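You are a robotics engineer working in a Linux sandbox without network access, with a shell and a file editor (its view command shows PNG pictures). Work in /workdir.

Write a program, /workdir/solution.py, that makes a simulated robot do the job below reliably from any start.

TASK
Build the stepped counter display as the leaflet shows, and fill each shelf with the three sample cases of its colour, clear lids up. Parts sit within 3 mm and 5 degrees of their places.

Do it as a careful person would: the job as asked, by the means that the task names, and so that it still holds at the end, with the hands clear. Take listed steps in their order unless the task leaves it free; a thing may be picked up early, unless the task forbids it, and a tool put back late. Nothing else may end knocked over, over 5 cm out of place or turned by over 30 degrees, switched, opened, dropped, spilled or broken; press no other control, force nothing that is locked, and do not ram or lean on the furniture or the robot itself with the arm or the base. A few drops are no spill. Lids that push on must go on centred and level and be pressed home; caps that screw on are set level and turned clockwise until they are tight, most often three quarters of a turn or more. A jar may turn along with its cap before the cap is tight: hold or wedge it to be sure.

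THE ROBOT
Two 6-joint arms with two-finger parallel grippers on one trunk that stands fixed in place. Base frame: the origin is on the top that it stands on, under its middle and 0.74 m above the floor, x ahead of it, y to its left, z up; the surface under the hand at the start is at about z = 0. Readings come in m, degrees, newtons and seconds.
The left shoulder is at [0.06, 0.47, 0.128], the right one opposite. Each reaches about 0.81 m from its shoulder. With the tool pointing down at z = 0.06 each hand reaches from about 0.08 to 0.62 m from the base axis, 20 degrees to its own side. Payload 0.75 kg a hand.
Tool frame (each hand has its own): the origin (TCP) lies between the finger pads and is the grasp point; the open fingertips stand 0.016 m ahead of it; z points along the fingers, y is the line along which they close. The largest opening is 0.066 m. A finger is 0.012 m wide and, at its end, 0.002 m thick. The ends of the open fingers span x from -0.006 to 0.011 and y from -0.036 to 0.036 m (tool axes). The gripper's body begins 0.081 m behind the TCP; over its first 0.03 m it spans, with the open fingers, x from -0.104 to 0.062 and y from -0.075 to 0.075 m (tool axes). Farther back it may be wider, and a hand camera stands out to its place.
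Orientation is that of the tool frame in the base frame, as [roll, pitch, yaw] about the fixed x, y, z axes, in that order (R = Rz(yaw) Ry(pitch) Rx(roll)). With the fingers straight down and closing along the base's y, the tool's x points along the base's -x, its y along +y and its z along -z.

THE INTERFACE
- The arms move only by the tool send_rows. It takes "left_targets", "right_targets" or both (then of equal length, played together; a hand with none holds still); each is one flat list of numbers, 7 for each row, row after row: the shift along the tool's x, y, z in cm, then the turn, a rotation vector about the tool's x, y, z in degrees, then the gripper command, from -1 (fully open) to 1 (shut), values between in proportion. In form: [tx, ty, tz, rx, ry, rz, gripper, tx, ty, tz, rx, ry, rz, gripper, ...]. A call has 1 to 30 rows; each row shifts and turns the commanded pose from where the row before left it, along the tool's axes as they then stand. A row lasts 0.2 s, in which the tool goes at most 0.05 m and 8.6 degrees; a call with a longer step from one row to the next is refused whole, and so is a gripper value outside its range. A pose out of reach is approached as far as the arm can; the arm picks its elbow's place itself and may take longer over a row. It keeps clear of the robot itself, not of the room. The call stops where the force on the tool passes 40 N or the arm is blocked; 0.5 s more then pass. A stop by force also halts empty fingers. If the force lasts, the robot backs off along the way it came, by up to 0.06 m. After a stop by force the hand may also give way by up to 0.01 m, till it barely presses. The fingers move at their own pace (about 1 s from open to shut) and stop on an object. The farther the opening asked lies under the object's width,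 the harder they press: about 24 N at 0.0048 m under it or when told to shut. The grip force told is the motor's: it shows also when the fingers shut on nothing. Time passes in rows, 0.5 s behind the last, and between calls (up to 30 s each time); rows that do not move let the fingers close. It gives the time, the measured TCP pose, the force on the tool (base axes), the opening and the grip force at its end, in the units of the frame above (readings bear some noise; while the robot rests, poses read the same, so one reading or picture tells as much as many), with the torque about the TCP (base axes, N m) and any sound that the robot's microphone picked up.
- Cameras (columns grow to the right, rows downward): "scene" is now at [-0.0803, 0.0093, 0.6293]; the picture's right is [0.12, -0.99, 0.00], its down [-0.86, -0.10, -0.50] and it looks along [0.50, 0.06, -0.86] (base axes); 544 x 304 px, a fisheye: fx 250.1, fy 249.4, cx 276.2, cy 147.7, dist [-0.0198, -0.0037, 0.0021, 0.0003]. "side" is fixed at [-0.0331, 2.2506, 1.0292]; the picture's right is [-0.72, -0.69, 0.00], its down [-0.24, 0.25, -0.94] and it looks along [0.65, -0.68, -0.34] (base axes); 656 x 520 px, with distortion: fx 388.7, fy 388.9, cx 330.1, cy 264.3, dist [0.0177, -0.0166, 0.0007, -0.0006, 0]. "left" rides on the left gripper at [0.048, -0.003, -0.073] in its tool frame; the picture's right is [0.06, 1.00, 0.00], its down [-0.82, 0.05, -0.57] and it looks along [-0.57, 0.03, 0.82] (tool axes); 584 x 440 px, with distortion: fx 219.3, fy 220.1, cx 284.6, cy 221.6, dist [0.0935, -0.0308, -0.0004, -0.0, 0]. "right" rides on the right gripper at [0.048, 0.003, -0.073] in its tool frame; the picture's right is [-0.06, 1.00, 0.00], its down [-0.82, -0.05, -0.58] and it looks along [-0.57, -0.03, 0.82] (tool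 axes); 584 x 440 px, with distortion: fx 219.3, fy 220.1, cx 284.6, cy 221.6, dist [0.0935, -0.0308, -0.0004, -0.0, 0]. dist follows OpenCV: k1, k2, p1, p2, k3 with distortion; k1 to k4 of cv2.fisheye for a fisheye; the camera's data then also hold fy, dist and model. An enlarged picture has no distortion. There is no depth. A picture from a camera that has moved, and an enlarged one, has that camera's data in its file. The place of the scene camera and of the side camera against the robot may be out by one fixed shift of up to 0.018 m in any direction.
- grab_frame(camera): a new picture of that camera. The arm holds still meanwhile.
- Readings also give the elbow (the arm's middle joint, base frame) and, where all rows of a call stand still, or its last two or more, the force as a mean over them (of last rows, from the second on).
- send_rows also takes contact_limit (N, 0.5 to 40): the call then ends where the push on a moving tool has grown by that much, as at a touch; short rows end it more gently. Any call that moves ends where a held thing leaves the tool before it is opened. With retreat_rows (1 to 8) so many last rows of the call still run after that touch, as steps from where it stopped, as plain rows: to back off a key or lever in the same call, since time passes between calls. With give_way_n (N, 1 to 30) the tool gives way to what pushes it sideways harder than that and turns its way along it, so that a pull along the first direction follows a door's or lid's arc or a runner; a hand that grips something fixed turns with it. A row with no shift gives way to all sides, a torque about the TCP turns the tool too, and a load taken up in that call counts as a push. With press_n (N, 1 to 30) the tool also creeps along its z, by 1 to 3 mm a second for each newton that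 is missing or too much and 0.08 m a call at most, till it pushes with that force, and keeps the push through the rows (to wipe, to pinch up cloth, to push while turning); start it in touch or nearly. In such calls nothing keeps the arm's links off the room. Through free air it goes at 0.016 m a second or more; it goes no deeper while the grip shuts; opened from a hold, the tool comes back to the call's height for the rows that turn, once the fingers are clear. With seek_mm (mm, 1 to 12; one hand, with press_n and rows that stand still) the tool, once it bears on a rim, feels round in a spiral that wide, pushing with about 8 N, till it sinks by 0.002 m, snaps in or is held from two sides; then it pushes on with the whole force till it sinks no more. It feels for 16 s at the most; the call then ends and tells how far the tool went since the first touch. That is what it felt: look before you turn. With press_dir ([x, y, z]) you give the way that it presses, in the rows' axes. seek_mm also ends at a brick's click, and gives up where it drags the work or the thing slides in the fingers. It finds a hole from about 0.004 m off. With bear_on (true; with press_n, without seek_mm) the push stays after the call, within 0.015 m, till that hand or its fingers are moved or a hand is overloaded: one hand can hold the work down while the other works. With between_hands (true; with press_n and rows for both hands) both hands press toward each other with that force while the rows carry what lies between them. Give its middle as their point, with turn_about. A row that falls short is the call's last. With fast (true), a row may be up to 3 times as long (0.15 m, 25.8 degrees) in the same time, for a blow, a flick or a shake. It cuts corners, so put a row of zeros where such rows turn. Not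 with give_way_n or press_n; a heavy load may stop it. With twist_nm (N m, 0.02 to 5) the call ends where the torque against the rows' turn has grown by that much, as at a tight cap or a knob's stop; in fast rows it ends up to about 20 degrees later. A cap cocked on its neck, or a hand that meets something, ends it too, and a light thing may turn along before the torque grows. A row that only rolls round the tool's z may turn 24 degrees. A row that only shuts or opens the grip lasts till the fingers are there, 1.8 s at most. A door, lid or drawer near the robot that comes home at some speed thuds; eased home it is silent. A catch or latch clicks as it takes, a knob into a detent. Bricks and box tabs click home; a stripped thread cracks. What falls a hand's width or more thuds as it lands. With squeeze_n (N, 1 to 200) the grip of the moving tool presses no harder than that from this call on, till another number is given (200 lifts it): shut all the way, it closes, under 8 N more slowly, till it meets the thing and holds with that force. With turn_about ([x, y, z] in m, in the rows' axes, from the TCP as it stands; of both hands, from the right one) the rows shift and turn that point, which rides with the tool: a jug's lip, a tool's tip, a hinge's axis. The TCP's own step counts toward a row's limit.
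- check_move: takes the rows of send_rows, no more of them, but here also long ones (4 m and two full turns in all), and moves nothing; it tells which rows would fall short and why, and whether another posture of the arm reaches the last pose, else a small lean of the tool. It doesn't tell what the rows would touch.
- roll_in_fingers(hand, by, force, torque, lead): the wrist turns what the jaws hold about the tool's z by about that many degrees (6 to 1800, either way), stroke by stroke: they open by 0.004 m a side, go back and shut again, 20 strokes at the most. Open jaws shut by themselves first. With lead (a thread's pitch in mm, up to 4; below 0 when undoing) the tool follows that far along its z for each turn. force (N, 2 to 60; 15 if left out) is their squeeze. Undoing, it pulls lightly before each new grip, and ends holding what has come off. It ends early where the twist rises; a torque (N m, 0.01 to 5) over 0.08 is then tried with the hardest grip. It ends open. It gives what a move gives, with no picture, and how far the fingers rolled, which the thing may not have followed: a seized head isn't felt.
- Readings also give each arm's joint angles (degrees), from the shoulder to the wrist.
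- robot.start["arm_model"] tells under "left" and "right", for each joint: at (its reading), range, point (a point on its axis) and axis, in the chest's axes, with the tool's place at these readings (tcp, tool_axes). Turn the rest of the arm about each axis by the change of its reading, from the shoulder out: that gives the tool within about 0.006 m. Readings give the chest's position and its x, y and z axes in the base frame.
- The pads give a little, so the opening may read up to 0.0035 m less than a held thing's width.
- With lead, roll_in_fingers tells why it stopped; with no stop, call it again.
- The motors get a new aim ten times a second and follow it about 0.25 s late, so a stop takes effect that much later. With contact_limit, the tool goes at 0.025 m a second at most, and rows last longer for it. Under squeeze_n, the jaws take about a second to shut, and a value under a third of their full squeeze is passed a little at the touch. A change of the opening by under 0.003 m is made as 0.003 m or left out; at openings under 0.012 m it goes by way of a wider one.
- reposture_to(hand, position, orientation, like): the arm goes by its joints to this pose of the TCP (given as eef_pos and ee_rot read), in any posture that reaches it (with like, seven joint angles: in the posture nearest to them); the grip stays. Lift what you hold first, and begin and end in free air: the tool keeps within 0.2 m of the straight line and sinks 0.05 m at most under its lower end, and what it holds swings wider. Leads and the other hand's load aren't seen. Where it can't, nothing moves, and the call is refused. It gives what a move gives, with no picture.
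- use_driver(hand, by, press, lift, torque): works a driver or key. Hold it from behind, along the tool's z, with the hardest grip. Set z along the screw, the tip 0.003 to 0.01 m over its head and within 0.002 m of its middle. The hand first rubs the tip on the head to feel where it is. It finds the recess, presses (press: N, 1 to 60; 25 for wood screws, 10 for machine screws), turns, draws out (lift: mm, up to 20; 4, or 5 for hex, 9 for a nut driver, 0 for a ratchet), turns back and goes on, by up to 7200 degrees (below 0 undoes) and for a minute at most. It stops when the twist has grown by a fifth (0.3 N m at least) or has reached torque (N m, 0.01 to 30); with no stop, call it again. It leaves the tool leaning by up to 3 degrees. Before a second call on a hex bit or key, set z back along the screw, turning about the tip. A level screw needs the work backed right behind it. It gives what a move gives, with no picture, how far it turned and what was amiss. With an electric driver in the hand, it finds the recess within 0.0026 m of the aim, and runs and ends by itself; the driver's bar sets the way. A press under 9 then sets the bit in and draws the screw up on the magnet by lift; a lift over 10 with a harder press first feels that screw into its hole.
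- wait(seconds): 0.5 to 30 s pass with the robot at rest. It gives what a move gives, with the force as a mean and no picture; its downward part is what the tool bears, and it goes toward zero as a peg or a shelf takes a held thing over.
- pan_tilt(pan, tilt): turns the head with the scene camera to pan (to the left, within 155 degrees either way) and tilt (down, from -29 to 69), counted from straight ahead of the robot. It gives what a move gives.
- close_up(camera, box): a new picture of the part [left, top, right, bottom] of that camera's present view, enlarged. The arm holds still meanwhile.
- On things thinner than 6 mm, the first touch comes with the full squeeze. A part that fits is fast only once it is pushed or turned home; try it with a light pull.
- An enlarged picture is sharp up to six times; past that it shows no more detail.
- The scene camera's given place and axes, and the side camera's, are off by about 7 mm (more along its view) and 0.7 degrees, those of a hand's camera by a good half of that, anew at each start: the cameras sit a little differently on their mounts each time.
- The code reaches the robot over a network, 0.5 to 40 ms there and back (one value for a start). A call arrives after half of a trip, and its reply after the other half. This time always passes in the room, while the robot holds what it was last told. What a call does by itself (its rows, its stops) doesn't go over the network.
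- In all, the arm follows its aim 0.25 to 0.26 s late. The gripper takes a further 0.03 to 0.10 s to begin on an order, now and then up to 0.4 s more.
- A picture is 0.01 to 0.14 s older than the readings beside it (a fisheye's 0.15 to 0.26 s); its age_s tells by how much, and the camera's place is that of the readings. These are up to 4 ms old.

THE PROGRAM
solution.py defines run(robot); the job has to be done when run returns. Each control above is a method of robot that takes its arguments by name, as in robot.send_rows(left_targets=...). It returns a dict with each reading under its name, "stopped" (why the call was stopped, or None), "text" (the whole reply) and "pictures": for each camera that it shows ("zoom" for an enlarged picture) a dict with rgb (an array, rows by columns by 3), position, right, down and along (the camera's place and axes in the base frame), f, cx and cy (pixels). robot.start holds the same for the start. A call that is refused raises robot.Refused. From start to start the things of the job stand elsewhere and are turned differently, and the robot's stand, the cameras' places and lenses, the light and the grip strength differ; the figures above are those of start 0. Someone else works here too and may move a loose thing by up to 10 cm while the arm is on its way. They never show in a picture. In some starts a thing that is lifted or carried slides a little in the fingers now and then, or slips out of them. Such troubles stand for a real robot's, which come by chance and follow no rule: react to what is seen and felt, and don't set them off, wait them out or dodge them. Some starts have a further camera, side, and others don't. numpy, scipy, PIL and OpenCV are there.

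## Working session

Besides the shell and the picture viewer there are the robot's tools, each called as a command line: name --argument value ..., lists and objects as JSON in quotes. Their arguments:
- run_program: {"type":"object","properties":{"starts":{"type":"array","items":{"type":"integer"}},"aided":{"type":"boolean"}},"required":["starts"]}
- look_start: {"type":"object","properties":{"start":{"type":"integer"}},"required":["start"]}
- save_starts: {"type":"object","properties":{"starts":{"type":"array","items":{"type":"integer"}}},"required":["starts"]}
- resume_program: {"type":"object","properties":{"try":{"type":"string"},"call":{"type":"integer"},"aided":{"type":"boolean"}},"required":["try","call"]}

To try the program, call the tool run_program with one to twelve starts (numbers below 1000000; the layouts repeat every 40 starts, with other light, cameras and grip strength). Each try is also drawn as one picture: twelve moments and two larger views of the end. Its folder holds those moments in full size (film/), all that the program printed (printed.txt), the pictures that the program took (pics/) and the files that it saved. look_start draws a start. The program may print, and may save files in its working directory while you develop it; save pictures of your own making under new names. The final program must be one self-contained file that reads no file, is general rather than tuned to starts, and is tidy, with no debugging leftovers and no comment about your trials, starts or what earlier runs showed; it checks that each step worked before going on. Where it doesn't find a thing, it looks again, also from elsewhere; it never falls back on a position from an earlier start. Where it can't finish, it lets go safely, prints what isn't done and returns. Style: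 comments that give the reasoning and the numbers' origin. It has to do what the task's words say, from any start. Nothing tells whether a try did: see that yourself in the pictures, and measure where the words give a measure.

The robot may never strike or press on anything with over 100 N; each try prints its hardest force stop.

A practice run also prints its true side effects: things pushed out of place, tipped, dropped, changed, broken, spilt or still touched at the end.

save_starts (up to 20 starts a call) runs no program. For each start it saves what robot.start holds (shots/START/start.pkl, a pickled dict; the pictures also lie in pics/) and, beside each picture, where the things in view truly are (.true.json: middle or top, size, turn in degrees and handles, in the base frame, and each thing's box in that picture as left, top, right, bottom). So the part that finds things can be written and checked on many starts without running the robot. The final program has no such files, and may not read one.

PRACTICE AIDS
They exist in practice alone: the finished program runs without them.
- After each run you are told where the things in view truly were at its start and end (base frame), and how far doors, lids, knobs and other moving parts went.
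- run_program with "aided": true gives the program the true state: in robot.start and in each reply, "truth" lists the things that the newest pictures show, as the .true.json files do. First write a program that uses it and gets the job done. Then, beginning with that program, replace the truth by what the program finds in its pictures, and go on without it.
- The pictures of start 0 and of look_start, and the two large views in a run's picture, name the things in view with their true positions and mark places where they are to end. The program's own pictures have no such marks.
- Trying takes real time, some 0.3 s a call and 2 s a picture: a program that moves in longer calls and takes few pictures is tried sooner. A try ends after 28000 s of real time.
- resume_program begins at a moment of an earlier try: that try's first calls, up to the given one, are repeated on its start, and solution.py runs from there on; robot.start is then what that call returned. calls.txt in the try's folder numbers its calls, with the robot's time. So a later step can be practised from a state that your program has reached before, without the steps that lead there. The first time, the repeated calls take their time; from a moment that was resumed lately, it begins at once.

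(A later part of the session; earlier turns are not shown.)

```bash
cd /workdir; cat src/e_arm.py src/f_scene.py
```

```text
from b_chain import *
from d_shapes import *


# ------------------------------------------------------------------ an arm

OPEN = 66  # mm


class Trouble(Exception):
    """A step did not go as planned; the caller looks again and tries anew."""


class Figure:
    """The solids of an arm, for telling what it hides and what it would touch."""

    def __init__(self, chain, parent=None):
        self.chain = chain
        self.hand = Body('hand', hand_shape(), parent=parent)
        self.fingers = [Body('finger', finger_shape(side), parent=self.hand) for side in (-1, 1)]
        self.links = [Body('upper arm', upper_arm_shape()), Body('forearm', forearm_shape())]
        self.gripper = [self.hand] + self.fingers
        self.bodies = self.gripper + self.links

    def follow(self, opening):
        """Sets fingers and links to go with the hand's pose."""
        for finger, side in zip(self.fingers, (-1, 1)):
            finger.local = pose((0, side * opening / 2 * MM, 0))
        for link, T in zip(self.links, self.chain.links(self.chain.joints(self.hand.T))):
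            link.local = T


class Arm:
    """Moves a hand to true poses.

    Three poses differ: the command, the reading (which trails the command, as the joints are soft) and
    the true pose (which is off from the reading by a bias that the hand's camera measures).
    """

    def __init__(self, robot, name):
        self.robot, self.name = robot, name
        self.side = 1 if name == 'left' else -1
        self.chain = Chain(self.side)
        self.reading = Body('reading')
        self.figure, self.ghost = Figure(self.chain, self.reading), Figure(self.chain)
        self.hand = self.figure.hand
        self.pads = Body('pads', local=pose(TIP), parent=self.hand)  # a held thing rides on these
        self.held, self.asked = None, OPEN
        self.bias, self.biases = np.eye(4), []  # a shift and a turn about the TCP, both in base axes
        self.note(robot.start)
        self.command = self.reading.T
        self.lens = robot.start['pictures'][name]
        self.lens_pose = inv(self.reading.T) @ camera_pose(self.lens)
        self.mount = Body('camera mount', local=pose(self.lens_pose[:3, 3]), parent=self.hand)
        self.white = None

    def note(self, reply):
        turn = Rotation.from_euler('xyz', reply[self.name + '_ee_rot'], degrees=True).as_matrix()
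        self.reading.local = pose(reply[self.name + '_eef_pos'], turn)
        self.hand.put(pose(self.reading.T[:3, 3] + self.bias[:3, 3], self.bias[:3, :3] @ turn), self.reading)
        self.opening = reply[self.name + '_gripper_width'] / MM
        self.figure.follow(self.opening)

    def remember_bias(self):
        true, read = self.hand.T, self.reading.T
        self.bias = pose(true[:3, 3] - read[:3, 3], true[:3, :3] @ read[:3, :3].T)
        self.biases.append((true, self.bias))

    def recall_bias(self, T):
        """Takes the bias that was measured nearest to this pose; a degree counts as much as 2 mm."""
        if self.biases:
            self.bias = min(self.biases[::-1], key=lambda record: np.dot(gap(record[0], T), (1, 2)))[1]

    def joints_for(self, T):
        """What the joints read when the hand is truly at T."""
        return self.chain.joints(pose(T[:3, 3] - self.bias[:3, 3], self.bias[:3, :3].T @ T[:3, :3]))

    def lag(self, q, way=0):
        """By how much the joints stand past their aim: gravity pulls them on, friction holds them back on their way."""
        elbow_out = norm((self.chain.links(q)[1][:3, 3] - self.chain.shoulder)[:2])
        sag = np.array([0, 0.62 + 3.1 * elbow_out, 0.4, 0, 0.2, 0])
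        friction = np.array([0.15, 0.45 + 1.6 * elbow_out, 0.4, 0.2, 0.2, 0.1])
        return sag - friction * np.tanh(np.asarray(way) / 0.3)

    def follow(self, poses, lead=0, step_mm=25):
        """Takes the hand through these true poses without feedback. lead: degrees to add against a load."""
        q, stops = self.chain.joints(self.reading.T), []
        for T in poses:
            onward = self.joints_for(T)
            if np.abs(onward - q).max() > 0.1:
                stops += [stop - self.lag(stop, onward - q) + lead for stop in (q, onward)]
            q = onward
        self.swing(stops or [q - self.lag(q)], step_mm)

    def shift(self, by, step_mm=10):
        """Moves the hand straight by so many mm from where it is."""
        self.follow([shifted(self.hand.T, np.array(by) * MM * part) for part in (0.25, 0.5, 1)], step_mm=step_mm)

    def relax(self):
        """Takes away any push, so that the hand does not spring aside when it lets go."""
        self.follow([])

    def reposture(self, T):
        """Moves by the joints, after which the command is known exactly."""
        angles = Rotation.from_matrix(T[:3, :3]).as_euler('xyz', degrees=True)
        self.note(self.robot.reposture_to(hand=self.name, position=T[:3, 3].tolist(), orientation=angles.tolist()))
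        self.command = T

    def play(self, poses):
        """Commands these poses, one a row."""
        grip = float(np.clip(1 - 2 * self.asked / OPEN, -1, 1))
        for first in range(0, len(poses), 30):
            rows = []
            for T in poses[first:first + 30]:
                step = to_step(inv(self.command) @ T)
                rows += [*(step[:3] * 100).tolist(), *(step[3:] / DEG).tolist(), grip]
                self.command = T
            reply = self.robot.send_rows(**{self.name + '_targets': rows})
            self.note(reply)
            if reply['stopped']:
                self.reposture(self.reading.T)
                raise Trouble(f'the {self.name} arm stopped: {reply["stopped"]}')

    def line(self, T, step_mm=10, step_degrees=4):
        """Moves the command straight to T."""
        count = int(max(np.divide(gap(self.command, T), (step_mm, step_degrees)))) + 1
        way = to_step(inv(self.command) @ T)
        self.play([self.command @ from_step(way * (k + 1) / count) for k in range(count)])

    def push(self, by, step_mm=10):
        """Shifts the command by so many mm."""
        self.line(shifted(self.command, np.array(by) * MM), step_mm)

    def swing(self, stops, step_mm=25):
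        """Moves the command by the joints through these postures."""
        poses, q = [], self.chain.joints(self.command)
        for stop in stops:
            poses += [self.chain.tool(between) for between in self.chain.between(q, stop, step_mm, 6)]
            q = stop
        self.play(poses)

    def grip(self, opening):
        self.asked = opening
        self.play([self.command])

    def correct(self, body, goal, down=None, near_degrees=0.6):
        """One correction of the command toward the goal for a body that rides on the hand.

        down: mm to go down by, whatever the goal's height. Turns shake the joints, so there is
        none while the angle is good enough.
        """
        at = body.T[:3, 3]
        by = 0.75 * (goal[:3, 3] - at)
        if down is not None:
            by[2] = -down * MM
        askew = gap(body.T, goal)[1] > near_degrees
        turn = Rotation.from_matrix(goal[:3, :3] @ body.T[:3, :3].T) ** (0.85 * askew)
        lever = self.hand.T[:3, 3] - at
        self.line(pose(self.command[:3, 3] + by + turn.apply(lever) - lever, turn.as_matrix() @ self.command[:3, :3]))

    def steer(self, goal, near_mm=1.0, near_degrees=1.0, tries=8, body=None, upright=0.5):
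        """Corrects till the hand, or a body on it, is at the goal, and tells whether it got there.

        A miss in height counts less (upright), as the shoulder's friction is the greatest.
        """
        body = body or self.hand
        for _ in range(tries):
            log('  steer', show(inv(goal) @ body.T))
            if norm((goal[:3, 3] - body.T[:3, 3]) * (1, 1, upright)) < near_mm * MM and gap(body.T, goal)[1] < near_degrees:
                return True
            self.correct(body, goal, near_degrees=near_degrees)
        return False

    def room(self, T, opening, obstacles, enough, load=None):
        """The clearance (mm) of the arm with its hand at T. load: a held shape and its pose in the hand."""
        self.ghost.hand.local = T
        self.ghost.follow(opening)
        carried = [Body('load', *load, parent=self.ghost.hand)] if load else []
        return clearance(self.ghost.bodies + carried, obstacles, enough * MM) / MM
from e_arm import *


# ------------------------------------------------------------------ finding the things

TABLE = np.array([[0.22, -0.56], [0.72, 0.56]])  # the part of the table's top where things are looked for
HOLDERS = {'cheek': (92, 8, 12), 'header': (8, 105, 25)}
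LEVEL = spread((1, 1, 0.2), (0.05, 0.05, 0.5))  # how well a thing that stands level is known after a fit
SEATED = spread((0.4, 0.3, 0.2), (0.3, 0.1, 0.2))  # and a part on the display


def on_table(point):
    return ((point[:2] > TABLE[0]) & (point[:2] < TABLE[1])).all()


class Scene:
    """What is known of the things on the table. Their frame is that of the scene camera, set level."""

    def __init__(self, robot):
        self.robot = robot
        self.left, self.right = self.arms = Arm(robot, 'left'), Arm(robot, 'right')
        self.shapes = {'plinth': plinth_shape(), 'cheek': cheek_shape(), 'shelf': shelf_shape(), 'case': case_shape(),
                       'header': header_shape(), 'easel': easel_shape(),
                       'board': block_shape((-96, 96), (-103, 103), (0, BOARD))}
        self.things, self.views = [], []
        self.head = self.lens = self.white = None
        self.level = False

    def named(self, name, colour=None):
        return [thing for thing in self.things if thing.name == name and colour in (None, thing.colour)]

    def blockers(self):
        return self.things + self.left.figure.bodies + self.right.figure.bodies

    def aim_head(self):
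        # With this tilt the camera has the table's working part in the middle of its picture.
        self.robot.pan_tilt(pan=0, tilt=46)
        self.robot.wait(seconds=0.5)
        self.lens = self.robot.grab_frame(camera='scene')['pictures']['scene']
        self.head = Body('head', local=pose(self.lens['position']))

    def scene_view(self, points, aspect=1.0, least=70):
        turn = pose(turn=camera_pose(self.lens)[:3, :3])
        box = box_around(carry(inv(self.head.T @ turn), points), self.lens, aspect, least)
        picture = self.robot.close_up(camera='scene', box=box)['pictures']['zoom']
        camera = Body('camera', local=pose(turn=camera_pose(picture)[:3, :3]), parent=self.head)
        if self.white is None:
            view = View(picture, camera)
            grid = np.stack(np.meshgrid(*np.linspace(*TABLE, 60).T, 0), -1)[:, :, 0]
            self.white = white_of(view.sample(view.rgb, view.project(grid)))
        return View(picture, camera, self.white)

    def hand_view(self, arm, points=None, least=130):
        """The hand camera's view of the points, or all of its view."""
        box = [0, 0, *arm.lens['rgb'].shape[1::-1]]
        if points is not None:
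            eye = arm.mount.T @ pose(turn=arm.lens_pose[:3, :3])
            box = box_around(carry(inv(eye), points), arm.lens, box[3] / box[2], least)
        picture = self.robot.close_up(camera=arm.name, box=box)['pictures']['zoom']
        if arm.white is None:
            arm.white = white_of(picture['rgb'].astype(float))
        camera = Body('camera', local=pose(turn=(inv(arm.reading.T) @ camera_pose(picture))[:3, :3]), parent=arm.mount)
        return View(picture, camera, arm.white)

    def find_fingers(self, arm):
        """The camera sits some mm off its given place; the open fingers show where it is."""
        fingers = arm.figure.fingers
        arm.note(self.robot.wait(seconds=0.5))
        view = self.hand_view(arm, carry(arm.hand.T, np.array(list(product((-15, 20), (-55, 55), (-5, 25)))) * MM))
        fit = Fit([(view, fingers)], {arm.mount: spread(4.5, 0.45)}, [])
        starts = [[pose(arm.lens_pose[:3, 3] + arm.lens_pose[:3, 2] * ahead * MM, rot('z', turn))]
                  for ahead, turn in product(range(-12, 13, 2), (-0.7, 0, 0.7))]
        return fit.search(view, fingers, 60, starts, keep=30).refine().quality()

    def closer(self, centre, reach):
        """A sharp view of everything within reach of the centre, from this survey's pictures if one has it."""
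        cube = np.array(list(product((-1, 1), (-1, 1), (-0.2, 0.4))))
        for view in self.views[1:]:
            if view.shows(centre + cube * reach):
                return view
        self.views.append(self.scene_view(centre + cube * max(1.1 * reach, 0.15)))
        return self.views[-1]

    def unexplained(self, view, thing):
        """The pixels of the thing's colour that no other thing accounts for, with letters and glints filled in."""
        others = [other for other in self.things if other.colour and not other.rides_on(thing)]
        size = 1 + int(view.f / 600)
        mask = cv2.morphologyEx(view.coloured(thing.colour).astype(np.uint8), cv2.MORPH_CLOSE, np.ones((4 * size - 1,) * 2))
        return mask & ~view.covered(others, grow=size)

    def blobs(self, thing):
        """Middles of the unexplained patches of the thing's colour, largest first."""
        patches = []
        for view in self.views:
            _, _, stats, middles = cv2.connectedComponentsWithStats(self.unexplained(view, thing))
            points = view.on_level(middles[1:], thing.shape.middle[2])
            areas = stats[1:, cv2.CC_STAT_AREA] * (norm(points - view.camera.T[:3, 3]) / view.f) ** 2
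            patches += [(a, p) for a, p in zip(areas, points) if a > 0.06 * thing.shape.radius ** 2 and on_table(p)]
        blobs = []
        for _, point in sorted(patches, key=lambda patch: -patch[0]):
            if all(norm(point - other) > 0.25 * thing.shape.radius + 0.005 for other in blobs):
                blobs.append(point)
        return blobs

    def colour_share(self, view, thing):
        """How much of what the view should show of a thing has its colour."""
        eye = view.camera.T[:3, 3]
        dots = carry(thing.T, thing.shape.painted)
        dots = dots[~hidden(dots, eye, [body for body in self.blockers() if body is not thing])]
        seen = view.sample(self.unexplained(view, thing), view.project(dots)[None]) if len(dots) else 0
        return np.sum(seen) / (len(dots) + 1)

    def family(self, thing):
        return [other for other in self.things if other.rides_on(thing) and other is not thing] + [thing]

    def floor_at(self, point):
        for tray in self.named('tray'):
            if (np.abs(carry(inv(tray.T), point)) < tray.shape.corners.max(0))[:2].all():
                return TRAY_FLOOR * MM
        return 0.0

    def levelled(self, thing):
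        """The thing's pose if it stands level on the table or its tray."""
        return flat(*thing.T[:2, 3], self.floor_at(thing.T[:3, 3]), yaw_of(thing.T))

    def match(self, thing, view, starts, reach):
        """Fits a thing that is within reach of one of these poses, and tells how much of its edge shows."""
        bodies = self.family(thing)
        height, tilt = (1, 0.15) if self.level else (12, 0.6)
        thing.local = starts[len(starts) // 2]
        fit = Fit([(view, bodies)], {thing: spread((300, 300, height), (tilt, tilt, 1000))}, {*self.blockers(), thing})
        radius = reach * view.f / norm(thing.T[:3, 3] - view.camera.T[:3, 3])
        colour = {}
        if thing.colour:
            # Where another thing is, this one may be hidden.
            others = view.covered([other for other in self.things if other.colour and other not in bodies])
            colour = dict(paint=self.unexplained(view, thing) + 0.5 * others,
                          judge=lambda: self.colour_share(view, thing) ** 2)
        fit.search(view, bodies, radius, [[start] for start in starts], **colour)
        # Now that the turn is right, a second search settles where along its long edges the thing lies.
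        return fit.search(view, bodies, 30, keep=3, **colour).refine().quality()

    def turns(self, thing, view, centre):
        """The thing's poses at the centre, turned every way; from one to the next its ends move by 6 pixels."""
        step = min(6 * norm(centre - view.camera.T[:3, 3]) / (view.f * thing.shape.radius) / DEG, 15)
        period = 360 / len(thing.shape.alike) if not any(t.colour for t in self.family(thing)[:-1]) else 360
        floor = self.floor_at(centre) if self.named('tray')[1:] else TRAY_FLOOR * MM
        return [flat(*centre[:2], floor, yaw) for yaw in np.arange(0, period, step)]

    def find(self, thing):
        """Tries the unexplained patches of the thing's colour till it fits one."""
        shape, best = thing.shape, (0, thing.T)
        blobs = self.blobs(thing)[:5]
        # The near part of a thing may be hidden; then its middle lies nearer than that of its patch.
        for blob in blobs[:1] + [blob - (0.25 * shape.radius, 0, 0) for blob in blobs[:1]] + blobs[1:]:
            view = self.closer(blob, shape.radius + 0.01)
            quality = self.match(thing, view, self.turns(thing, view, blob), 0.015 + 0.35 * shape.radius)
            share = self.colour_share(view, thing)
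            log(f'find {thing.name} {thing.colour} {(thing.T[:3, 3] / MM).round(1)} {yaw_of(thing.T):.0f} q{quality:.2f} c{share:.2f}')
            if share > 0.4 and quality > best[0] and on_table(thing.T[:3, 3]):
                best = quality, thing.T
            if best[0] > (0.45 if thing.name == 'case' else 0.6):
                break
        thing.local = best[1]
        return best[0] > 0.35

    def find_new(self, name, colour, count=1):
        while len(self.named(name, colour)) < count:
            thing = Body(name, self.shapes[name], colour=colour)
            if name in HOLDERS:
                self.things.append(Body('holder', holder_shape(*HOLDERS[name]), parent=thing))
            if not self.find(thing):
                self.things = [other for other in self.things if other.parent is not thing]
                return
            self.things.append(thing)

    def find_easel(self):
        """The leaflet stands between the robot and the work, facing away."""
        easel = Body('easel', self.shapes['easel'])
        starts = [flat(x, y, 0, yaw) for x, y, yaw in product(np.arange(0.24, 0.39, 0.028), np.arange(-0.24, 0.25, 0.03),
                                                              range(-18, 19, 3))]
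        quality = self.match(easel, self.views[0], starts, 0.028)
        log('easel', (easel.T[:3, 3] / MM).round(1), round(yaw_of(easel.T), 1), round(quality, 2))
        if quality > 0.25:
            self.things.append(easel)

    def find_tray(self, parts, half_y):
        """A tray lies under these parts and is turned as the first of them."""
        tray = Body('tray', tray_shape(half_y))
        centre = np.mean([part.T[:3, 3] for part in parts], 0)
        view = self.closer(centre, 0.17)
        starts = [flat(*centre[:2], 0, yaw_of(parts[0].T) + turn) for turn in range(-6, 7, 2)]
        quality = self.match(tray, view, starts, 0.14)
        log('tray', (tray.T[:3, 3] / MM).round(1), round(yaw_of(tray.T), 1), round(quality, 2))
        if quality > 0.25:
            self.things.append(tray)

    def level_head(self):
        """Corrects the scene camera's height and tilt: the things' sizes are known and they stand level,
        the plinth on the table and the rest on trays."""
        things = [thing for thing in self.things if thing.parent is None]
        fit = Fit([(view, [thing for thing in things if view.shows(thing.T[:3, 3])]) for view in self.views],
                  {self.head: spread((0, 0, 14), (0.8, 0.8, 0)),
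                   **{thing: spread((30, 30, 0.2), (0.05, 0.05, 3)) for thing in things}}, self.blockers())
        fit.believed[1:] = [flat(*thing.T[:2, 3], TRAY_FLOOR * MM * (thing.name != 'plinth'), yaw_of(thing.T))
                            for thing in things]
        fit.refine(((4, 1.8), (4, 1.5), (3, 1.0)))
        self.level = True
        log('head', (to_step(inv(fit.believed[0]) @ self.head.T) / [MM, MM, MM, DEG, DEG, DEG]).round(2))

    def first_survey(self):
        self.views = [self.scene_view(np.array(list(product((0.12, 0.74), (-0.55, 0.55), (0,)))), 0.6)]
        for kind in [('plinth', 'wood'), ('shelf', 'yellow'), ('shelf', 'pink'), ('cheek', 'wood', 2)]:
            self.find_new(*kind)
        self.level_head()
        self.find_easel()
        self.find_tray(self.named('cheek'), 150)
        self.find_new('header', 'blue')
        self.find_new('shelf', 'teal')
        self.find_tray(self.named('shelf') + self.named('header'), 120)
        for holder in self.named('holder'):
            holder.put(holder.T, min(self.named('tray'), key=lambda tray: gap(tray.T, holder.T)[0], default=None))
        for colour in STEPS:
            self.find_new('case', colour, 3)
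```

```bash
cd /workdir; cat src/g_plan.py src/h_work.py solution.py
```

```text
from f_scene import *


# ------------------------------------------------------------------ choosing grasps and paths

def holds(tips, headings, leans):
    """Tool poses in a thing's frame, each with a cost: later tips and larger leans are less liked."""
    return [(grasp(tip, heading, lean), 0.03 * rank + 0.004 * abs(lean) + 0.25 * (lean < 0))
            for (rank, tip), heading, lean in product(enumerate(tips), headings, leans)]


# For each part: its width between the fingers, the openings to come in with, and the ways to hold it.
# The fingers close across faces that stay free when it is seated, near its centre of mass.
GRIPS = {
    'plinth': (18.8, (40,), holds([(x, CHEEK_Y, 11.5) for x in (0, 35, -35, 70, -70)], (0, 180), (0, 12, 24))),
    'cheek': (6, (26,), holds([(-25, 0, 42), (-40, 0, 48), (-10, 0, 34)], (0, 180), (0, 8, 16, 24, 32))),
    'shelf': (48, (62, 57), holds([(0, 0, 3.5), (0, -15, 3.5), (0, -30, 3.5)], (90,), range(-30, 36, 5))),
    'case': (35, (52, 45), holds([(0, 0, 11)], (180,), range(0, 46, 5))),
    'header': (4, (24,), holds([(0, y, 52) for y in (0, -20, -40)], (90,), range(0, 46, 5))),
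}
WALL = Body('wall', block_shape((-300, 900), (-700, -585), (0, 900)))


class Planner(Scene):
    def bulky(self, arm):
        """What the whole arm has to stay well clear of."""
        other = self.left if arm is self.right else self.right
        return self.named('easel') + [WALL] + other.figure.bodies

    def parts(self, but=None):
        return [thing for thing in self.things if thing.name != 'easel' and thing is not but]

    def ease(self, arm, T, opening, parts=None):
        """How well the arm can stand with its hand at T: 1 with room to spare, below 0 not at all."""
        ease = min(arm.chain.slack(arm.chain.joints(T)) / 18, 1)
        if ease > 0:
            ease = min(ease, (arm.room(T, opening, self.bulky(arm), 28) - 8) / 20)
        if ease > 0:
            ease = min(ease, (arm.room(T, opening, self.parts() if parts is None else parts, 5) - 0.5) / 4.5)
        return ease

    def choose(self, arm, thing, seat):
        """The best way for the arm to take a thing and to set it on its seat.

        Gives the merit, the hand's pose in the thing's frame, the opening and the seat as the thing will be turned.
        """
        width, openings, ways = GRIPS[thing.name]
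        best = (0, None, None, None)
        for hold, cost in sorted(ways, key=lambda way: way[1]):
            if 1 - cost <= best[0]:
                break
            set_down, last = max(((self.ease(arm, seat @ turn @ hold, width + 7, self.parts(thing)), turn)
                                  for turn in thing.shape.alike), key=lambda option: option[0])
            if set_down <= 0:
                continue
            for first, (rank, opening) in product(thing.shape.alike, enumerate(openings)):
                take = self.ease(arm, thing.T @ first @ hold, opening)
                merit = (0.7 * min(take, set_down) + 0.15 * (take + set_down)) * (1 - cost - 0.1 * rank)
                if take > 0 and merit > best[0]:
                    best = merit, first @ hold, opening, seat @ last @ inv(first)
        return best

    def load_of(self, arm):
        return (arm.held.shape, inv(arm.hand.T) @ arm.held.T) if arm.held else None

    def hover_over(self, arm, T, least=30):
        """The lowest pose over T from which the arm's unknown errors cannot bring it into touch with anything."""
        for height in np.arange(least, 121, 10) * MM:
            above = arm.chain.raised(T, T[2, 3] + height)
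            if arm.room(above, arm.asked, self.parts(arm.held), 16, self.load_of(arm)) >= 16:
                break
        return above

    def route(self, arm, goal):
        """Poses that lead up, over and down to the goal: the lowest way with 25 mm to spare, or the roomiest."""
        chain, start = arm.chain, arm.hand.T
        obstacles, load = self.parts(arm.held) + self.bulky(arm), self.load_of(arm)
        options = []
        for height in max(start[2, 3], goal[2, 3]) + np.array([0, 0.02, 0.04, 0.06, 0.09, 0.12, 0.15]):
            tops = [chain.raised(T, height) for T in (start, goal)]
            postures = chain.between(*(chain.joints(T) for T in tops), 20, 10)
            room = 25
            for q in postures:
                room = arm.room(chain.tool(q), arm.asked, obstacles, room, load)
            options.append((room - 20 * height, tops + [goal]))
            if room >= 25:
                break
        return max(options, key=lambda option: option[0])[1]

    # ---- where the plinth should stand

    def plinth_room(self, T):
        """How far (mm) the plinth's board at T is from trays, easel and loose things."""
        plinth = self.named('plinth')[0]
        others = [thing for thing in self.things if not thing.rides_on(plinth) and thing.name != 'holder']
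        return clearance([Body('board', self.shapes['board'], T)], others, 12 * MM) / MM

    def best_stand(self, jobs, yaws):
        """The free pose of the plinth that best suits these (arm, hand's pose in the plinth's frame) pairs."""
        def slack(T):
            return min(arm.chain.slack(arm.chain.joints(T @ hand)) for arm, hand in jobs) / 40

        stands = [flat(x, y, 0, yaw) for x, y, yaw in product(np.arange(0.42, 0.57, 0.01), np.arange(-0.1, 0.06, 0.01), yaws)]
        best = (-np.inf, None)
        for merit, T in sorted(((slack(T), T) for T in stands), key=lambda stand: -stand[0]):
            if merit <= best[0]:
                break
            merit = min(merit, (self.plinth_room(T) - 4) / 8 + 0.3)
            for arm, hand in jobs:
                if merit > best[0]:
                    merit = min(merit, (arm.room(T @ hand, 45, self.named('easel'), 40) - 8) / 32)
            best = max(best, (merit, T), key=lambda stand: stand[0])
        return best

    def plinth_way(self, goal, turn):
        """Poses of the plinth on its way to the goal, turning by so many degrees and dodging what is near."""
        start = self.named('plinth')[0].T
        count = int(max(gap(start, goal)[0] / 15, abs(turn) / 10)) + 1
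        dodges = sorted((np.array([x, y, 0]) * MM for x, y in product(range(0, 25, 6), range(-30, 31, 5))), key=norm)
        way = []
        for part in np.arange(1, count + 1) / count:
            T = flat(*(start[:2, 3] * (1 - part) + goal[:2, 3] * part), 0, yaw_of(start) + turn * part)
            best = (-np.inf, T)
            for dodge in dodges:
                best = max(best, (min(self.plinth_room(shifted(T, dodge)), 6), shifted(T, dodge)), key=lambda b: b[0])
                if best[0] >= 6:
                    break
            way.append(best[1])
        return way

    def best_stroke(self, way):
        """The arm and the hold on a ridge that take the plinth farthest along its way."""
        plinth = self.named('plinth')[0]
        fixed = [thing for thing in self.parts() if not thing.rides_on(plinth)]
        best = (0, None, None, [])
        for arm, (hold, cost), turn in product(self.arms, GRIPS['plinth'][2], plinth.shape.alike):
            hands = [T @ turn @ hold for T in [plinth.T] + way]
            postures = np.array([arm.chain.joints(T) for T in hands])
            fine = np.array([arm.chain.slack(q) > 8 for q in postures])
            fine[1:] &= np.abs(np.diff(postures, axis=0)).max(1) < 40
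            count = np.cumprod(fine).sum() - 1
            if count - cost <= best[0] or self.ease(arm, hands[0], 40) < 0.4:
                continue
            count = next((k for k in range(count) if self.ease(arm, hands[k + 1], 40, fixed) < 0.4), count)
            if count - cost > best[0]:
                best = count - cost, arm, turn @ hold, way[:count]
        return best[1:]
from g_plan import *


# ------------------------------------------------------------------ looking with the hands, taking and moving

DEPTHS = {'cheek': RIDGE - BOARD, 'shelf': 10, 'case': 6, 'header': 20}  # mm from first touch to home


class Worker(Planner):
    def parking(self, arm):
        """Beside the work, out of the scene camera's way."""
        return pose((0.33, 0.5 if arm is self.left else -0.42, 0.27), DOWN)

    def wake(self):
        for arm in self.arms:
            arm.reposture(shifted(arm.reading.T, UP * max(0.01, 0.24 - arm.reading.T[2, 3])))
            arm.follow([self.parking(arm)])
        self.aim_head()
        for arm in self.arms:
            log('fingers', round(self.find_fingers(arm), 2))

    def travel(self, arm, goal):
        way = self.route(arm, goal)
        arm.recall_bias(goal)
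        arm.follow(way, step_mm=30)

    def park(self, arm):
        if gap(arm.hand.T, self.parking(arm))[0] > 40:
            self.travel(arm, self.parking(arm))

    def look(self, arm, target, first=False, site=None, loose=None):
        """Measures the hand, and what it holds, against the things round the target.

        first: the hand has come a long way, so its bias is known only roughly. site: points on the display
        that both cameras enlarge; the scene camera sees them from the side, which the hand's camera cannot.
        loose: a part just let go, which may sit askew.
        """
        arm.note(self.robot.wait(seconds=0.5))
        blockers = [body for body in self.blockers() if body is not arm.hand]
        held = [arm.held] if arm.held else []
        around = [thing for thing in self.things if thing.colour and thing not in held + [loose]
                  and norm(thing.T[:3, 3] - target.T[:3, 3]) < 0.13 + target.shape.radius]
        free = {arm.hand: spread(7, 2.5) if first else spread(2, 0.8)}
        # What is certain is set right before each fit, so that small errors cannot add up.
        for thing in around:
            thing.local = self.levelled(thing) if thing.parent is None else thing.seat
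            free[thing] = LEVEL if thing.parent is None else SEATED
        if held:
            arm.pads.local = from_step(to_step(arm.pads.local) * (1, 0, 1, 0, 1, 0))
            free[arm.pads] = spread((4, 0.25, 4), (0.4, 5, 0.4)) if first else spread((2, 0.25, 2), (0.4, 3, 0.4))
        if loose:
            free[loose] = spread(2, 3)
        own, others, found = [self.hand_view(arm)], [], []

        def hunt(node, doubt, *sights):
            found.append(Fit([(view, bodies) for views, bodies in sights for view in views], {node: doubt}, blockers).hunt().results)

        if site is not None:
            plinth = self.named('plinth')[0]
            others = [self.scene_view(site, least=90)]
            around = [thing for thing in around if thing.rides_on(plinth)]
            hunt(plinth, spread((4, 4, 0.2), (0.05, 0.05, 1.5)), (others, around))
        if held:
            hunt(arm.pads, free[arm.pads], (own, held))
        hunt(arm.hand, free[arm.hand], (own, around), (others, held))
        if site is not None:
            own.append(self.hand_view(arm, site))
        if loose:
            hunt(loose, free[loose], (own + others, [loose]))
        fit = Fit([(view, around + held + [loose] * bool(loose)) for view in own + others], free, blockers).refine()
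        arm.remember_bias()
        log(f'look {arm.name} {target.name} q{fit.quality(target):.2f} all{fit.quality():.2f}', found,
            f'held{fit.quality(arm.held):.2f}' if arm.held else '', 'bias', show(arm.bias),
            show(arm.pads.local @ pose(-TIP)) if arm.held else '')
        return fit

    def come_to(self, arm, thing, hold, opening):
        """Brings the open fingers round a thing."""
        arm.asked = opening
        corners = carry(thing.T, thing.shape.corners)
        self.travel(arm, self.hover_over(arm, thing.T @ hold))
        if self.look(arm, thing, True).quality(thing) < 0.3:
            raise Trouble(f'the {thing.name} is not where it was')
        top = max(corners[:, 2].max() - carry(thing.T @ hold, TIP)[2], 0)
        arm.steer(shifted(thing.T @ hold, UP * (min(top, 0.012) + 0.012)), 1.5, 1.0)
        if self.look(arm, thing, False).quality(thing) < 0.3:
            raise Trouble(f'the {thing.name} is not where it was')
        arm.steer(shifted(thing.T @ hold, UP * 0.008), 1.0, 1.5, 3)
        arm.steer(thing.T @ hold, 1.0, 2.5, 3)
        log('at', thing.name, show(inv(thing.T @ hold) @ arm.hand.T))

    def take(self, arm, thing, hold, opening):
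        self.come_to(arm, thing, hold, opening)
        arm.grip(0)
        log('opening', arm.opening)
        if not -4.5 < arm.opening - GRIPS[thing.name][0] < 2.5:
            raise Trouble(f'the fingers missed the {thing.name}')

    def drag(self, arm, hold, stroke):
        """Slides the plinth through these poses, holding it by a ridge."""
        plinth = self.named('plinth')[0]
        self.park(self.left if arm is self.right else self.right)
        self.take(arm, plinth, hold, 40)
        lead = np.zeros(6)
        for first in range(0, len(stroke), 2):
            hands = [T @ hold for T in stroke[first:first + 2]]
            arm.follow(hands, lead, step_mm=8)
            # The soft joints trail under the plinth's friction; the next move leads by as much.
            lead = (lead + 0.7 * (arm.joints_for(hands[-1]) - arm.chain.joints(arm.reading.T))).clip(-4, 4)
            log('  drag', show(inv(hands[-1]) @ arm.hand.T), lead.round(1), arm.opening)
        arm.relax()
        plinth.local = arm.hand.T @ inv(hold)
        plinth.local = self.levelled(plinth)
        arm.grip(36)
        arm.shift((0, 0, 30))

    def move_plinth(self, goal, period):
        plinth = self.named('plinth')[0]
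        for _ in range(5):
            turn = wrap(yaw_of(goal) - yaw_of(plinth.T), period)
            if abs(turn) < 5 and norm(goal[:3, 3] - plinth.T[:3, 3]) < 0.008:
                break
            way = self.plinth_way(goal, turn)
            arm, hold, stroke = self.best_stroke(way)
            log('stroke', arm.name, show(hold), len(stroke), len(way))
            self.drag(arm, hold, stroke)

    def fetch(self, arm, thing, hold, opening):
        self.take(arm, thing, hold, opening)
        # The pads have centred the thing and set it square to them; along them it stays as it stood.
        seen = to_step(inv(thing.T @ hold) @ arm.hand.T) * (1, 0, 1, 0, 1, 0)
        arm.pads.local = pose(TIP)
        thing.put(arm.hand.T @ inv(hold @ from_step(seen)), arm.pads)
        arm.held = thing
        arm.shift((0, 0, 35), step_mm=6)
        log('lifted', arm.opening, show(thing.T))

    def lower(self, arm, aim):
        """Lets the held part down toward the aim till it is there or rests on something. Tells how high it is."""
        part, stalled = arm.held, 0
        height = (part.T[2, 3] - aim[2, 3]) / MM
        track = []
        # The shoulder sticks and slips, so the hand may stand still for 4 mm of command; 7 mm push with 3 N.
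        while stalled < 7 and height > 0.8:
            miss = (aim[:3, 3] - part.T[:3, 3]) * (1, 1, 0) / MM
            arm.push(0.7 * unit(miss) * max(norm(miss) - 0.3, 0) * (stalled < 4) - 2 * UP)
            sunk = height - (part.T[2, 3] - aim[2, 3]) / MM
            stalled, height = max(0, stalled + 1.8 - sunk), height - sunk
            track.append(show(inv(aim) @ part.T)[:3])
        log('  lower', *track)
        return height

    def insert(self, arm, base, seat):
        """Sets the held part on its seat, given in the frame of the base."""
        part, depth = arm.held, DEPTHS[arm.held.name]

        def aim(height=0):
            return shifted(base.T @ seat, UP * height * MM)

        def look(first=False):
            self.look(arm, base, first, np.r_[carry(aim(), part.shape.corners), carry(part.T, part.shape.corners)])
            log('  seen', show(inv(aim()) @ part.T))

        self.travel(arm, self.hover_over(arm, aim() @ inv(part.T) @ arm.hand.T))
        look(True)
        for attempt in range(6):
            arm.steer(aim(depth + 9), 1.5, 0.5, 4, body=part)
            look()
            arm.steer(aim(depth + 6), 0.5, 0.6, 4, body=part, upright=0.15)
            height = self.lower(arm, aim())
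            look()
            if (carry(part.T, part.shape.corners) - carry(aim(), part.shape.corners))[:, 2].max() < (depth - 3) * MM:
                return
            arm.shift((0, 0, depth + 12 - height), 6)
        raise Trouble(f'the {part.name} does not go in')

    def let_go(self, arm, base, seat):
        part = arm.held
        arm.relax()
        arm.grip(GRIPS[part.name][0] + 10)
        part.put(base.T @ seat, base)
        part.seat, arm.held = seat, None
        arm.shift((0, 0, 25))
        self.look(arm, base, False, carry(part.T, part.shape.corners), part)
        log('PLACED', part.name, part.colour, show(inv(seat) @ part.local))
import sys; sys.path.insert(0,'/workdir/dev')
from harness import *
from h_work import *
watch(Worker)
@guarded
def run(robot):
    s=load_state(robot,32,'shelves'); P=s.named('plinth')[0]
    for col in list(STEPS)[:1]:
        S=s.named('shelf',col)[0]
        for b,y in zip(s.named('case',col),(54,-54,0)):
            m,hold,op,T=s.choose(s.left,b,S.T@pose((0,y*MM,POCKET_FLOOR*MM))); L=inv(S.T)@T; log(col,m,show(hold),op)
            s.fetch(s.left,b,hold,op); save(s,col+str(y))
            s.insert(s.left,S,L); s.let_go(s.left,S,L)
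    s.park(s.left); save(s,'cases')
```

```bash
cd /workdir; cat dev/harness.py dev/ov.py dev/cal.py dev/dv.py; cd dev; python3 ov.py 33 2 3 4 5
```

```text
# development wrapper: counts calls, saves state, looks (for offline replay) and overlays
import sys,pickle,os,traceback; sys.path.insert(0,'/workdir/src'); sys.path.insert(0,'/workdir/dev')
import c_vision
from dv import *
class Proxy:
    def __init__(s,robot,n=0): s.__dict__.update(robot=robot,n=n,start=robot.start,Refused=robot.Refused,last=robot.start,tape=None)
    def __getattr__(s,name):
        if name.startswith('__'): raise AttributeError(name)
        def f(**k):
            s.n+=1; s.last=r=getattr(s.robot,name)(**k)
            if s.tape is not None: s.tape.append(pack(r))
            return r
        return f
    def __reduce__(s): return (int,())
def pack(r):
    r={k:v for k,v in r.items() if k!='text'}
    if r.get('pictures'): r['pictures']={c:{**m,'rgb':cv2.imencode('.png',m['rgb'])[1]} for c,m in r['pictures'].items()}
    return r
def dumps(s,*extra):
    views,s.views=s.views,[]
    for o in (s,*s.arms):
        if o.lens is not None: o.lens={**o.lens,'rgb':np.zeros(o.lens['rgb'].shape[:2]+(0,))}
    b=pickle.dumps((s,*extra)); s.views=views; return b
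def save(s,tag):
    open(f'state_{tag}.pkl','wb').write(dumps(s,s.robot.n)); log('STATE',tag,'call',s.robot.n)
def rdir(run):
    run=str(run); n,_,st=run.partition(':'); return glob.glob(f'/workdir/runs/{int(n):03d}_start{st or "*"}')[0]
def load_state(robot,run,tag):
    s,n=pickle.load(open(f'{rdir(run)}/state_{tag}.pkl','rb')); s.robot=Proxy(robot,n); renew(s)
    for a in s.arms: a.robot=s.robot
    return s
class Tape:
    def __init__(s,t): s.t=list(t)
    def __getattr__(s,name):
        def f(**k):
            r=dict(s.t.pop(0))
            if r.get('pictures'): r['pictures']={c:{**m,'rgb':cv2.imdecode(m['rgb'],1)} for c,m in r['pictures'].items()}
            return r
        return f
def load_look(run,k):
    b,tape=pickle.load(open(f'{rdir(run)}/look{k:03d}.pkl','rb')); s,a,kw=pickle.loads(b); s.robot=Tape(tape); return renew(s),a,kw
K=[0]
def picture(fit,label=''):
    ims=[draw(v,fit.pieces,label,1.4) for v,_ in fit.sights]
    H=max(i.shape[0] for i in ims); return np.hstack([np.pad(i,((0,H-i.shape[0]),(0,0),(0,0))) for i in ims])
def watch(cls):
    look=cls.look
    def wrapped(self,*a,**k):
        K[0]+=1; b=dumps(self,a,k); self.robot.tape=[]; log('   ov',K[0],'after call',self.robot.n)
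        try: fit=look(self,*a,**k)
        finally: pickle.dump((b,self.robot.tape),open(f'look{K[0]:03d}.pkl','wb')); self.robot.tape=None
        cv2.imwrite(f'ov{K[0]:03d}.jpg',picture(fit,f'{K[0]} {a[1].name}')); return fit
    cls.look=wrapped
def guarded(f):
    def run(robot):
        try: f(robot)
        except Exception: print(traceback.format_exc()[-900:])
    return run
def renew(s):
    import d_shapes as D
    new={n:getattr(D,n+'_shape')() for n in('plinth','cheek','shelf','case','header')}; s.shapes.update(new)
    for t in s.things:
        if t.name in new: t.shape=new[t.name]
        if not hasattr(t,'seat'): t.seat=pose((0,np.sign(t.local[1,3])*.088,.008)) if t.name=='cheek' else None
        if t.seat is not None and t.name=='cheek': t.seat[2,3]=D.BOARD*MM
        if t.seat is not None and t.name=='shelf': t.seat[2,3]=(D.BOARD+D.STEPS[t.colour][1])*MM
    return s
# python3 ov.py RUN[:start] n n ... [r]   (r: replay the looks with the present code)
from harness import *
import time,a_geom
ks=[int(k) for k in sys.argv[2:] if k!='r']; ims=[]
for k in ks:
    if 'r' in sys.argv:
        import h_work; h_work.log=print
        s,a,kw=load_look(sys.argv[1],k); t=time.time(); im=picture(s.look(*a,**kw),f'{k} {a[1].name}'); print('  %.1fs'%(time.time()-t))
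    else: im=cv2.imread(f'{rdir(sys.argv[1])}/ov{k:03d}.jpg')
    ims+=[im[:,i:i+584] for i in range(0,im.shape[1],584)]
sheet(ims,2 if len(ims)<5 else 3,scale=1 if len(ims)<5 else 0.8)
# self-calibration of shape coordinates: python3 cal.py RUN:k,k,k ...
from harness import *
import h_work, f_scene
from h_work import *
h_work.log=lambda *a:None
fits=[]
for arg in sys.argv[1:]:
    run,ks=arg.split(':')
    for k in eval(ks if ',' in ks or 'range' in ks else ks+','):
        s,a,kw=load_look(run,k); fresh=Scene.__new__(Scene)
        new={'plinth':plinth_shape(),'cheek':cheek_shape(),'shelf':shelf_shape(),'case':case_shape(),'header':header_shape()} if not fits else new
        for t in s.things:
            if t.name in new: t.shape=new[t.name]
            if not hasattr(t,'seat'): t.seat=pose((0,np.sign(t.local[1,3])*.088,.008)) if t.name=='cheek' else None
            if t.seat is not None and t.name=='cheek': t.seat[2,3]=BOARD*MM
            if t.seat is not None and t.name=='shelf': t.seat[2,3]=(BOARD+STEPS[t.colour][1])*MM
        fits.append(s.look(*a,**kw))
P={}
for name,sh in new.items():
    for ax in range(3):
        sym=ax<2 and not(name=='cheek' and ax==0)
        v=sh.edges[...,ax]/MM; key=np.round(np.abs(v) if sym else v,2)
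        for u in np.unique(key):
            if u or not sym:
                B=np.zeros_like(sh.edges); B[...,ax]=(key==u)*(np.sign(v) if sym else 1)*MM; P[(name,'xyz'[ax],float(u))]=B
keys=list(P); p=np.zeros(len(keys)); base={n:sh.edges.copy() for n,sh in new.items()}
sig=np.array([0.05 if k in[('plinth','z',0),('shelf','z',0),('case','z',0),('header','z',0),('cheek','y',3),('plinth','x',96),('plinth','y',103),('shelf','y',100)] else 0.7 for k in keys])
for it,(w,tol) in enumerate([(8,3.5),(7,3),(6,2.5),(5,2),(4,1.5),(4,1.2)]):
    N=np.diag(sig**-2.); g=-p/sig**2
    for F in fits:
        F.refine(((w,tol),)); n=len(F.weight); A=np.zeros((n+len(p),)*2); b=np.zeros(n+len(p)); A[:n,:n]=np.diag(F.weight); b[:n]=-F.weight*F.drift()
        for pc in F.pieces:
            J=np.einsum('ni,nij->nj',pc.normal,pc.slopes(F.free)); px=pc.pixels(); C=np.zeros((len(px),len(p))); E=pc.body.shape.edges
            for j,k in enumerate(keys):
                if k[0]==pc.body.name: pc.place(E+P[k]*1e-2); C[:,j]=((pc.pixels()-px)*pc.normal).sum(1)/1e-2
            pc.place(E); J=np.c_[J,C]; m,wt=pc.match(tol); wt=wt/tol**2; A+=(J.T*wt)@J; b+=(J.T*wt)@m
        K=A[n:,:n]@np.linalg.inv(A[:n,:n]); N+=A[n:,n:]-K@A[:n,n:]; g+=b[n:]-K@b[:n]
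    p=p+np.linalg.solve(N,g)
    for n,sh in new.items(): sh.edges=base[n]+sum(P[k]*x for k,x in zip(keys,p) if k[0]==n)
    print(it,np.mean([F.quality() for F in fits]).round(3))
sd=np.sqrt(np.diag(np.linalg.inv(N)))
for n in new:
    for ax in 'xyz':
        o=['%g→%.2f'%(k[2],k[2]+x)+('' if e<0.1 else '(%.1f)'%e) for k,x,e in zip(keys,p,sd) if k[:2]==(n,ax) and e<0.25]
        if o: print(n,ax,' '.join(o))
pickle.dump(None,open('/dev/null','wb'))
for i,F in enumerate(fits): cv2.imwrite(f'v/cal{i}.jpg',picture(F))
import sys,glob,json; sys.path.insert(0,'/workdir/src')
from c_vision import *
from mosaic import load
np.set_printoptions(precision=2,suppress=True,linewidth=160)
def rpic(run,n,start=None): return load(glob.glob(f'/workdir/runs/{run:03d}_start{"*" if start is None else start}/pics/{n:03d}_*.png')[0])
def cam_T(m):
    R=np.c_[m['right'],m['down'],m['along']]; u,_,v=np.linalg.svd(R); return pose(m['position'],u@v)
def draw(view,pieces,label='',gain=1.3):
    im=np.ascontiguousarray(np.clip((view.rgb/255.)**(1/gain)*255,0,255).astype(np.uint8)[:,:,::-1])
    for p in pieces:
        if p.view is not view: continue
        w=p.match(1.0)[1]/np.maximum(p.length,1e-3) if hasattr(p,'offsets') else np.ones(len(p.points))
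        a=view.project(carry(p.body.T,p.points-0.6*p.half));b=view.project(carry(p.body.T,p.points+0.6*p.half))
        for x,y,k in zip(a,b,w): cv2.line(im,tuple((x*16).astype(int)),tuple((y*16).astype(int)),(0,255,0) if k>0.35 else (0,0,255),1,cv2.LINE_AA,4)
    cv2.putText(im,label,(3,14),0,0.5,(0,255,255),1)
    return im
def sheet(ims,cols=3,out='/workdir/dev/v/t.png',scale=1):
    H=max(i.shape[0] for i in ims);W=max(i.shape[1] for i in ims); rows=(len(ims)+cols-1)//cols
    S=np.zeros((rows*H,cols*W,3),np.uint8)
    for k,i in enumerate(ims): S[k//cols*H:k//cols*H+i.shape[0],k%cols*W:k%cols*W+i.shape[1]]=i
    if scale!=1: S=cv2.resize(S,None,fx=scale,fy=scale,interpolation=cv2.INTER_AREA)
    cv2.imwrite(out,S)
```

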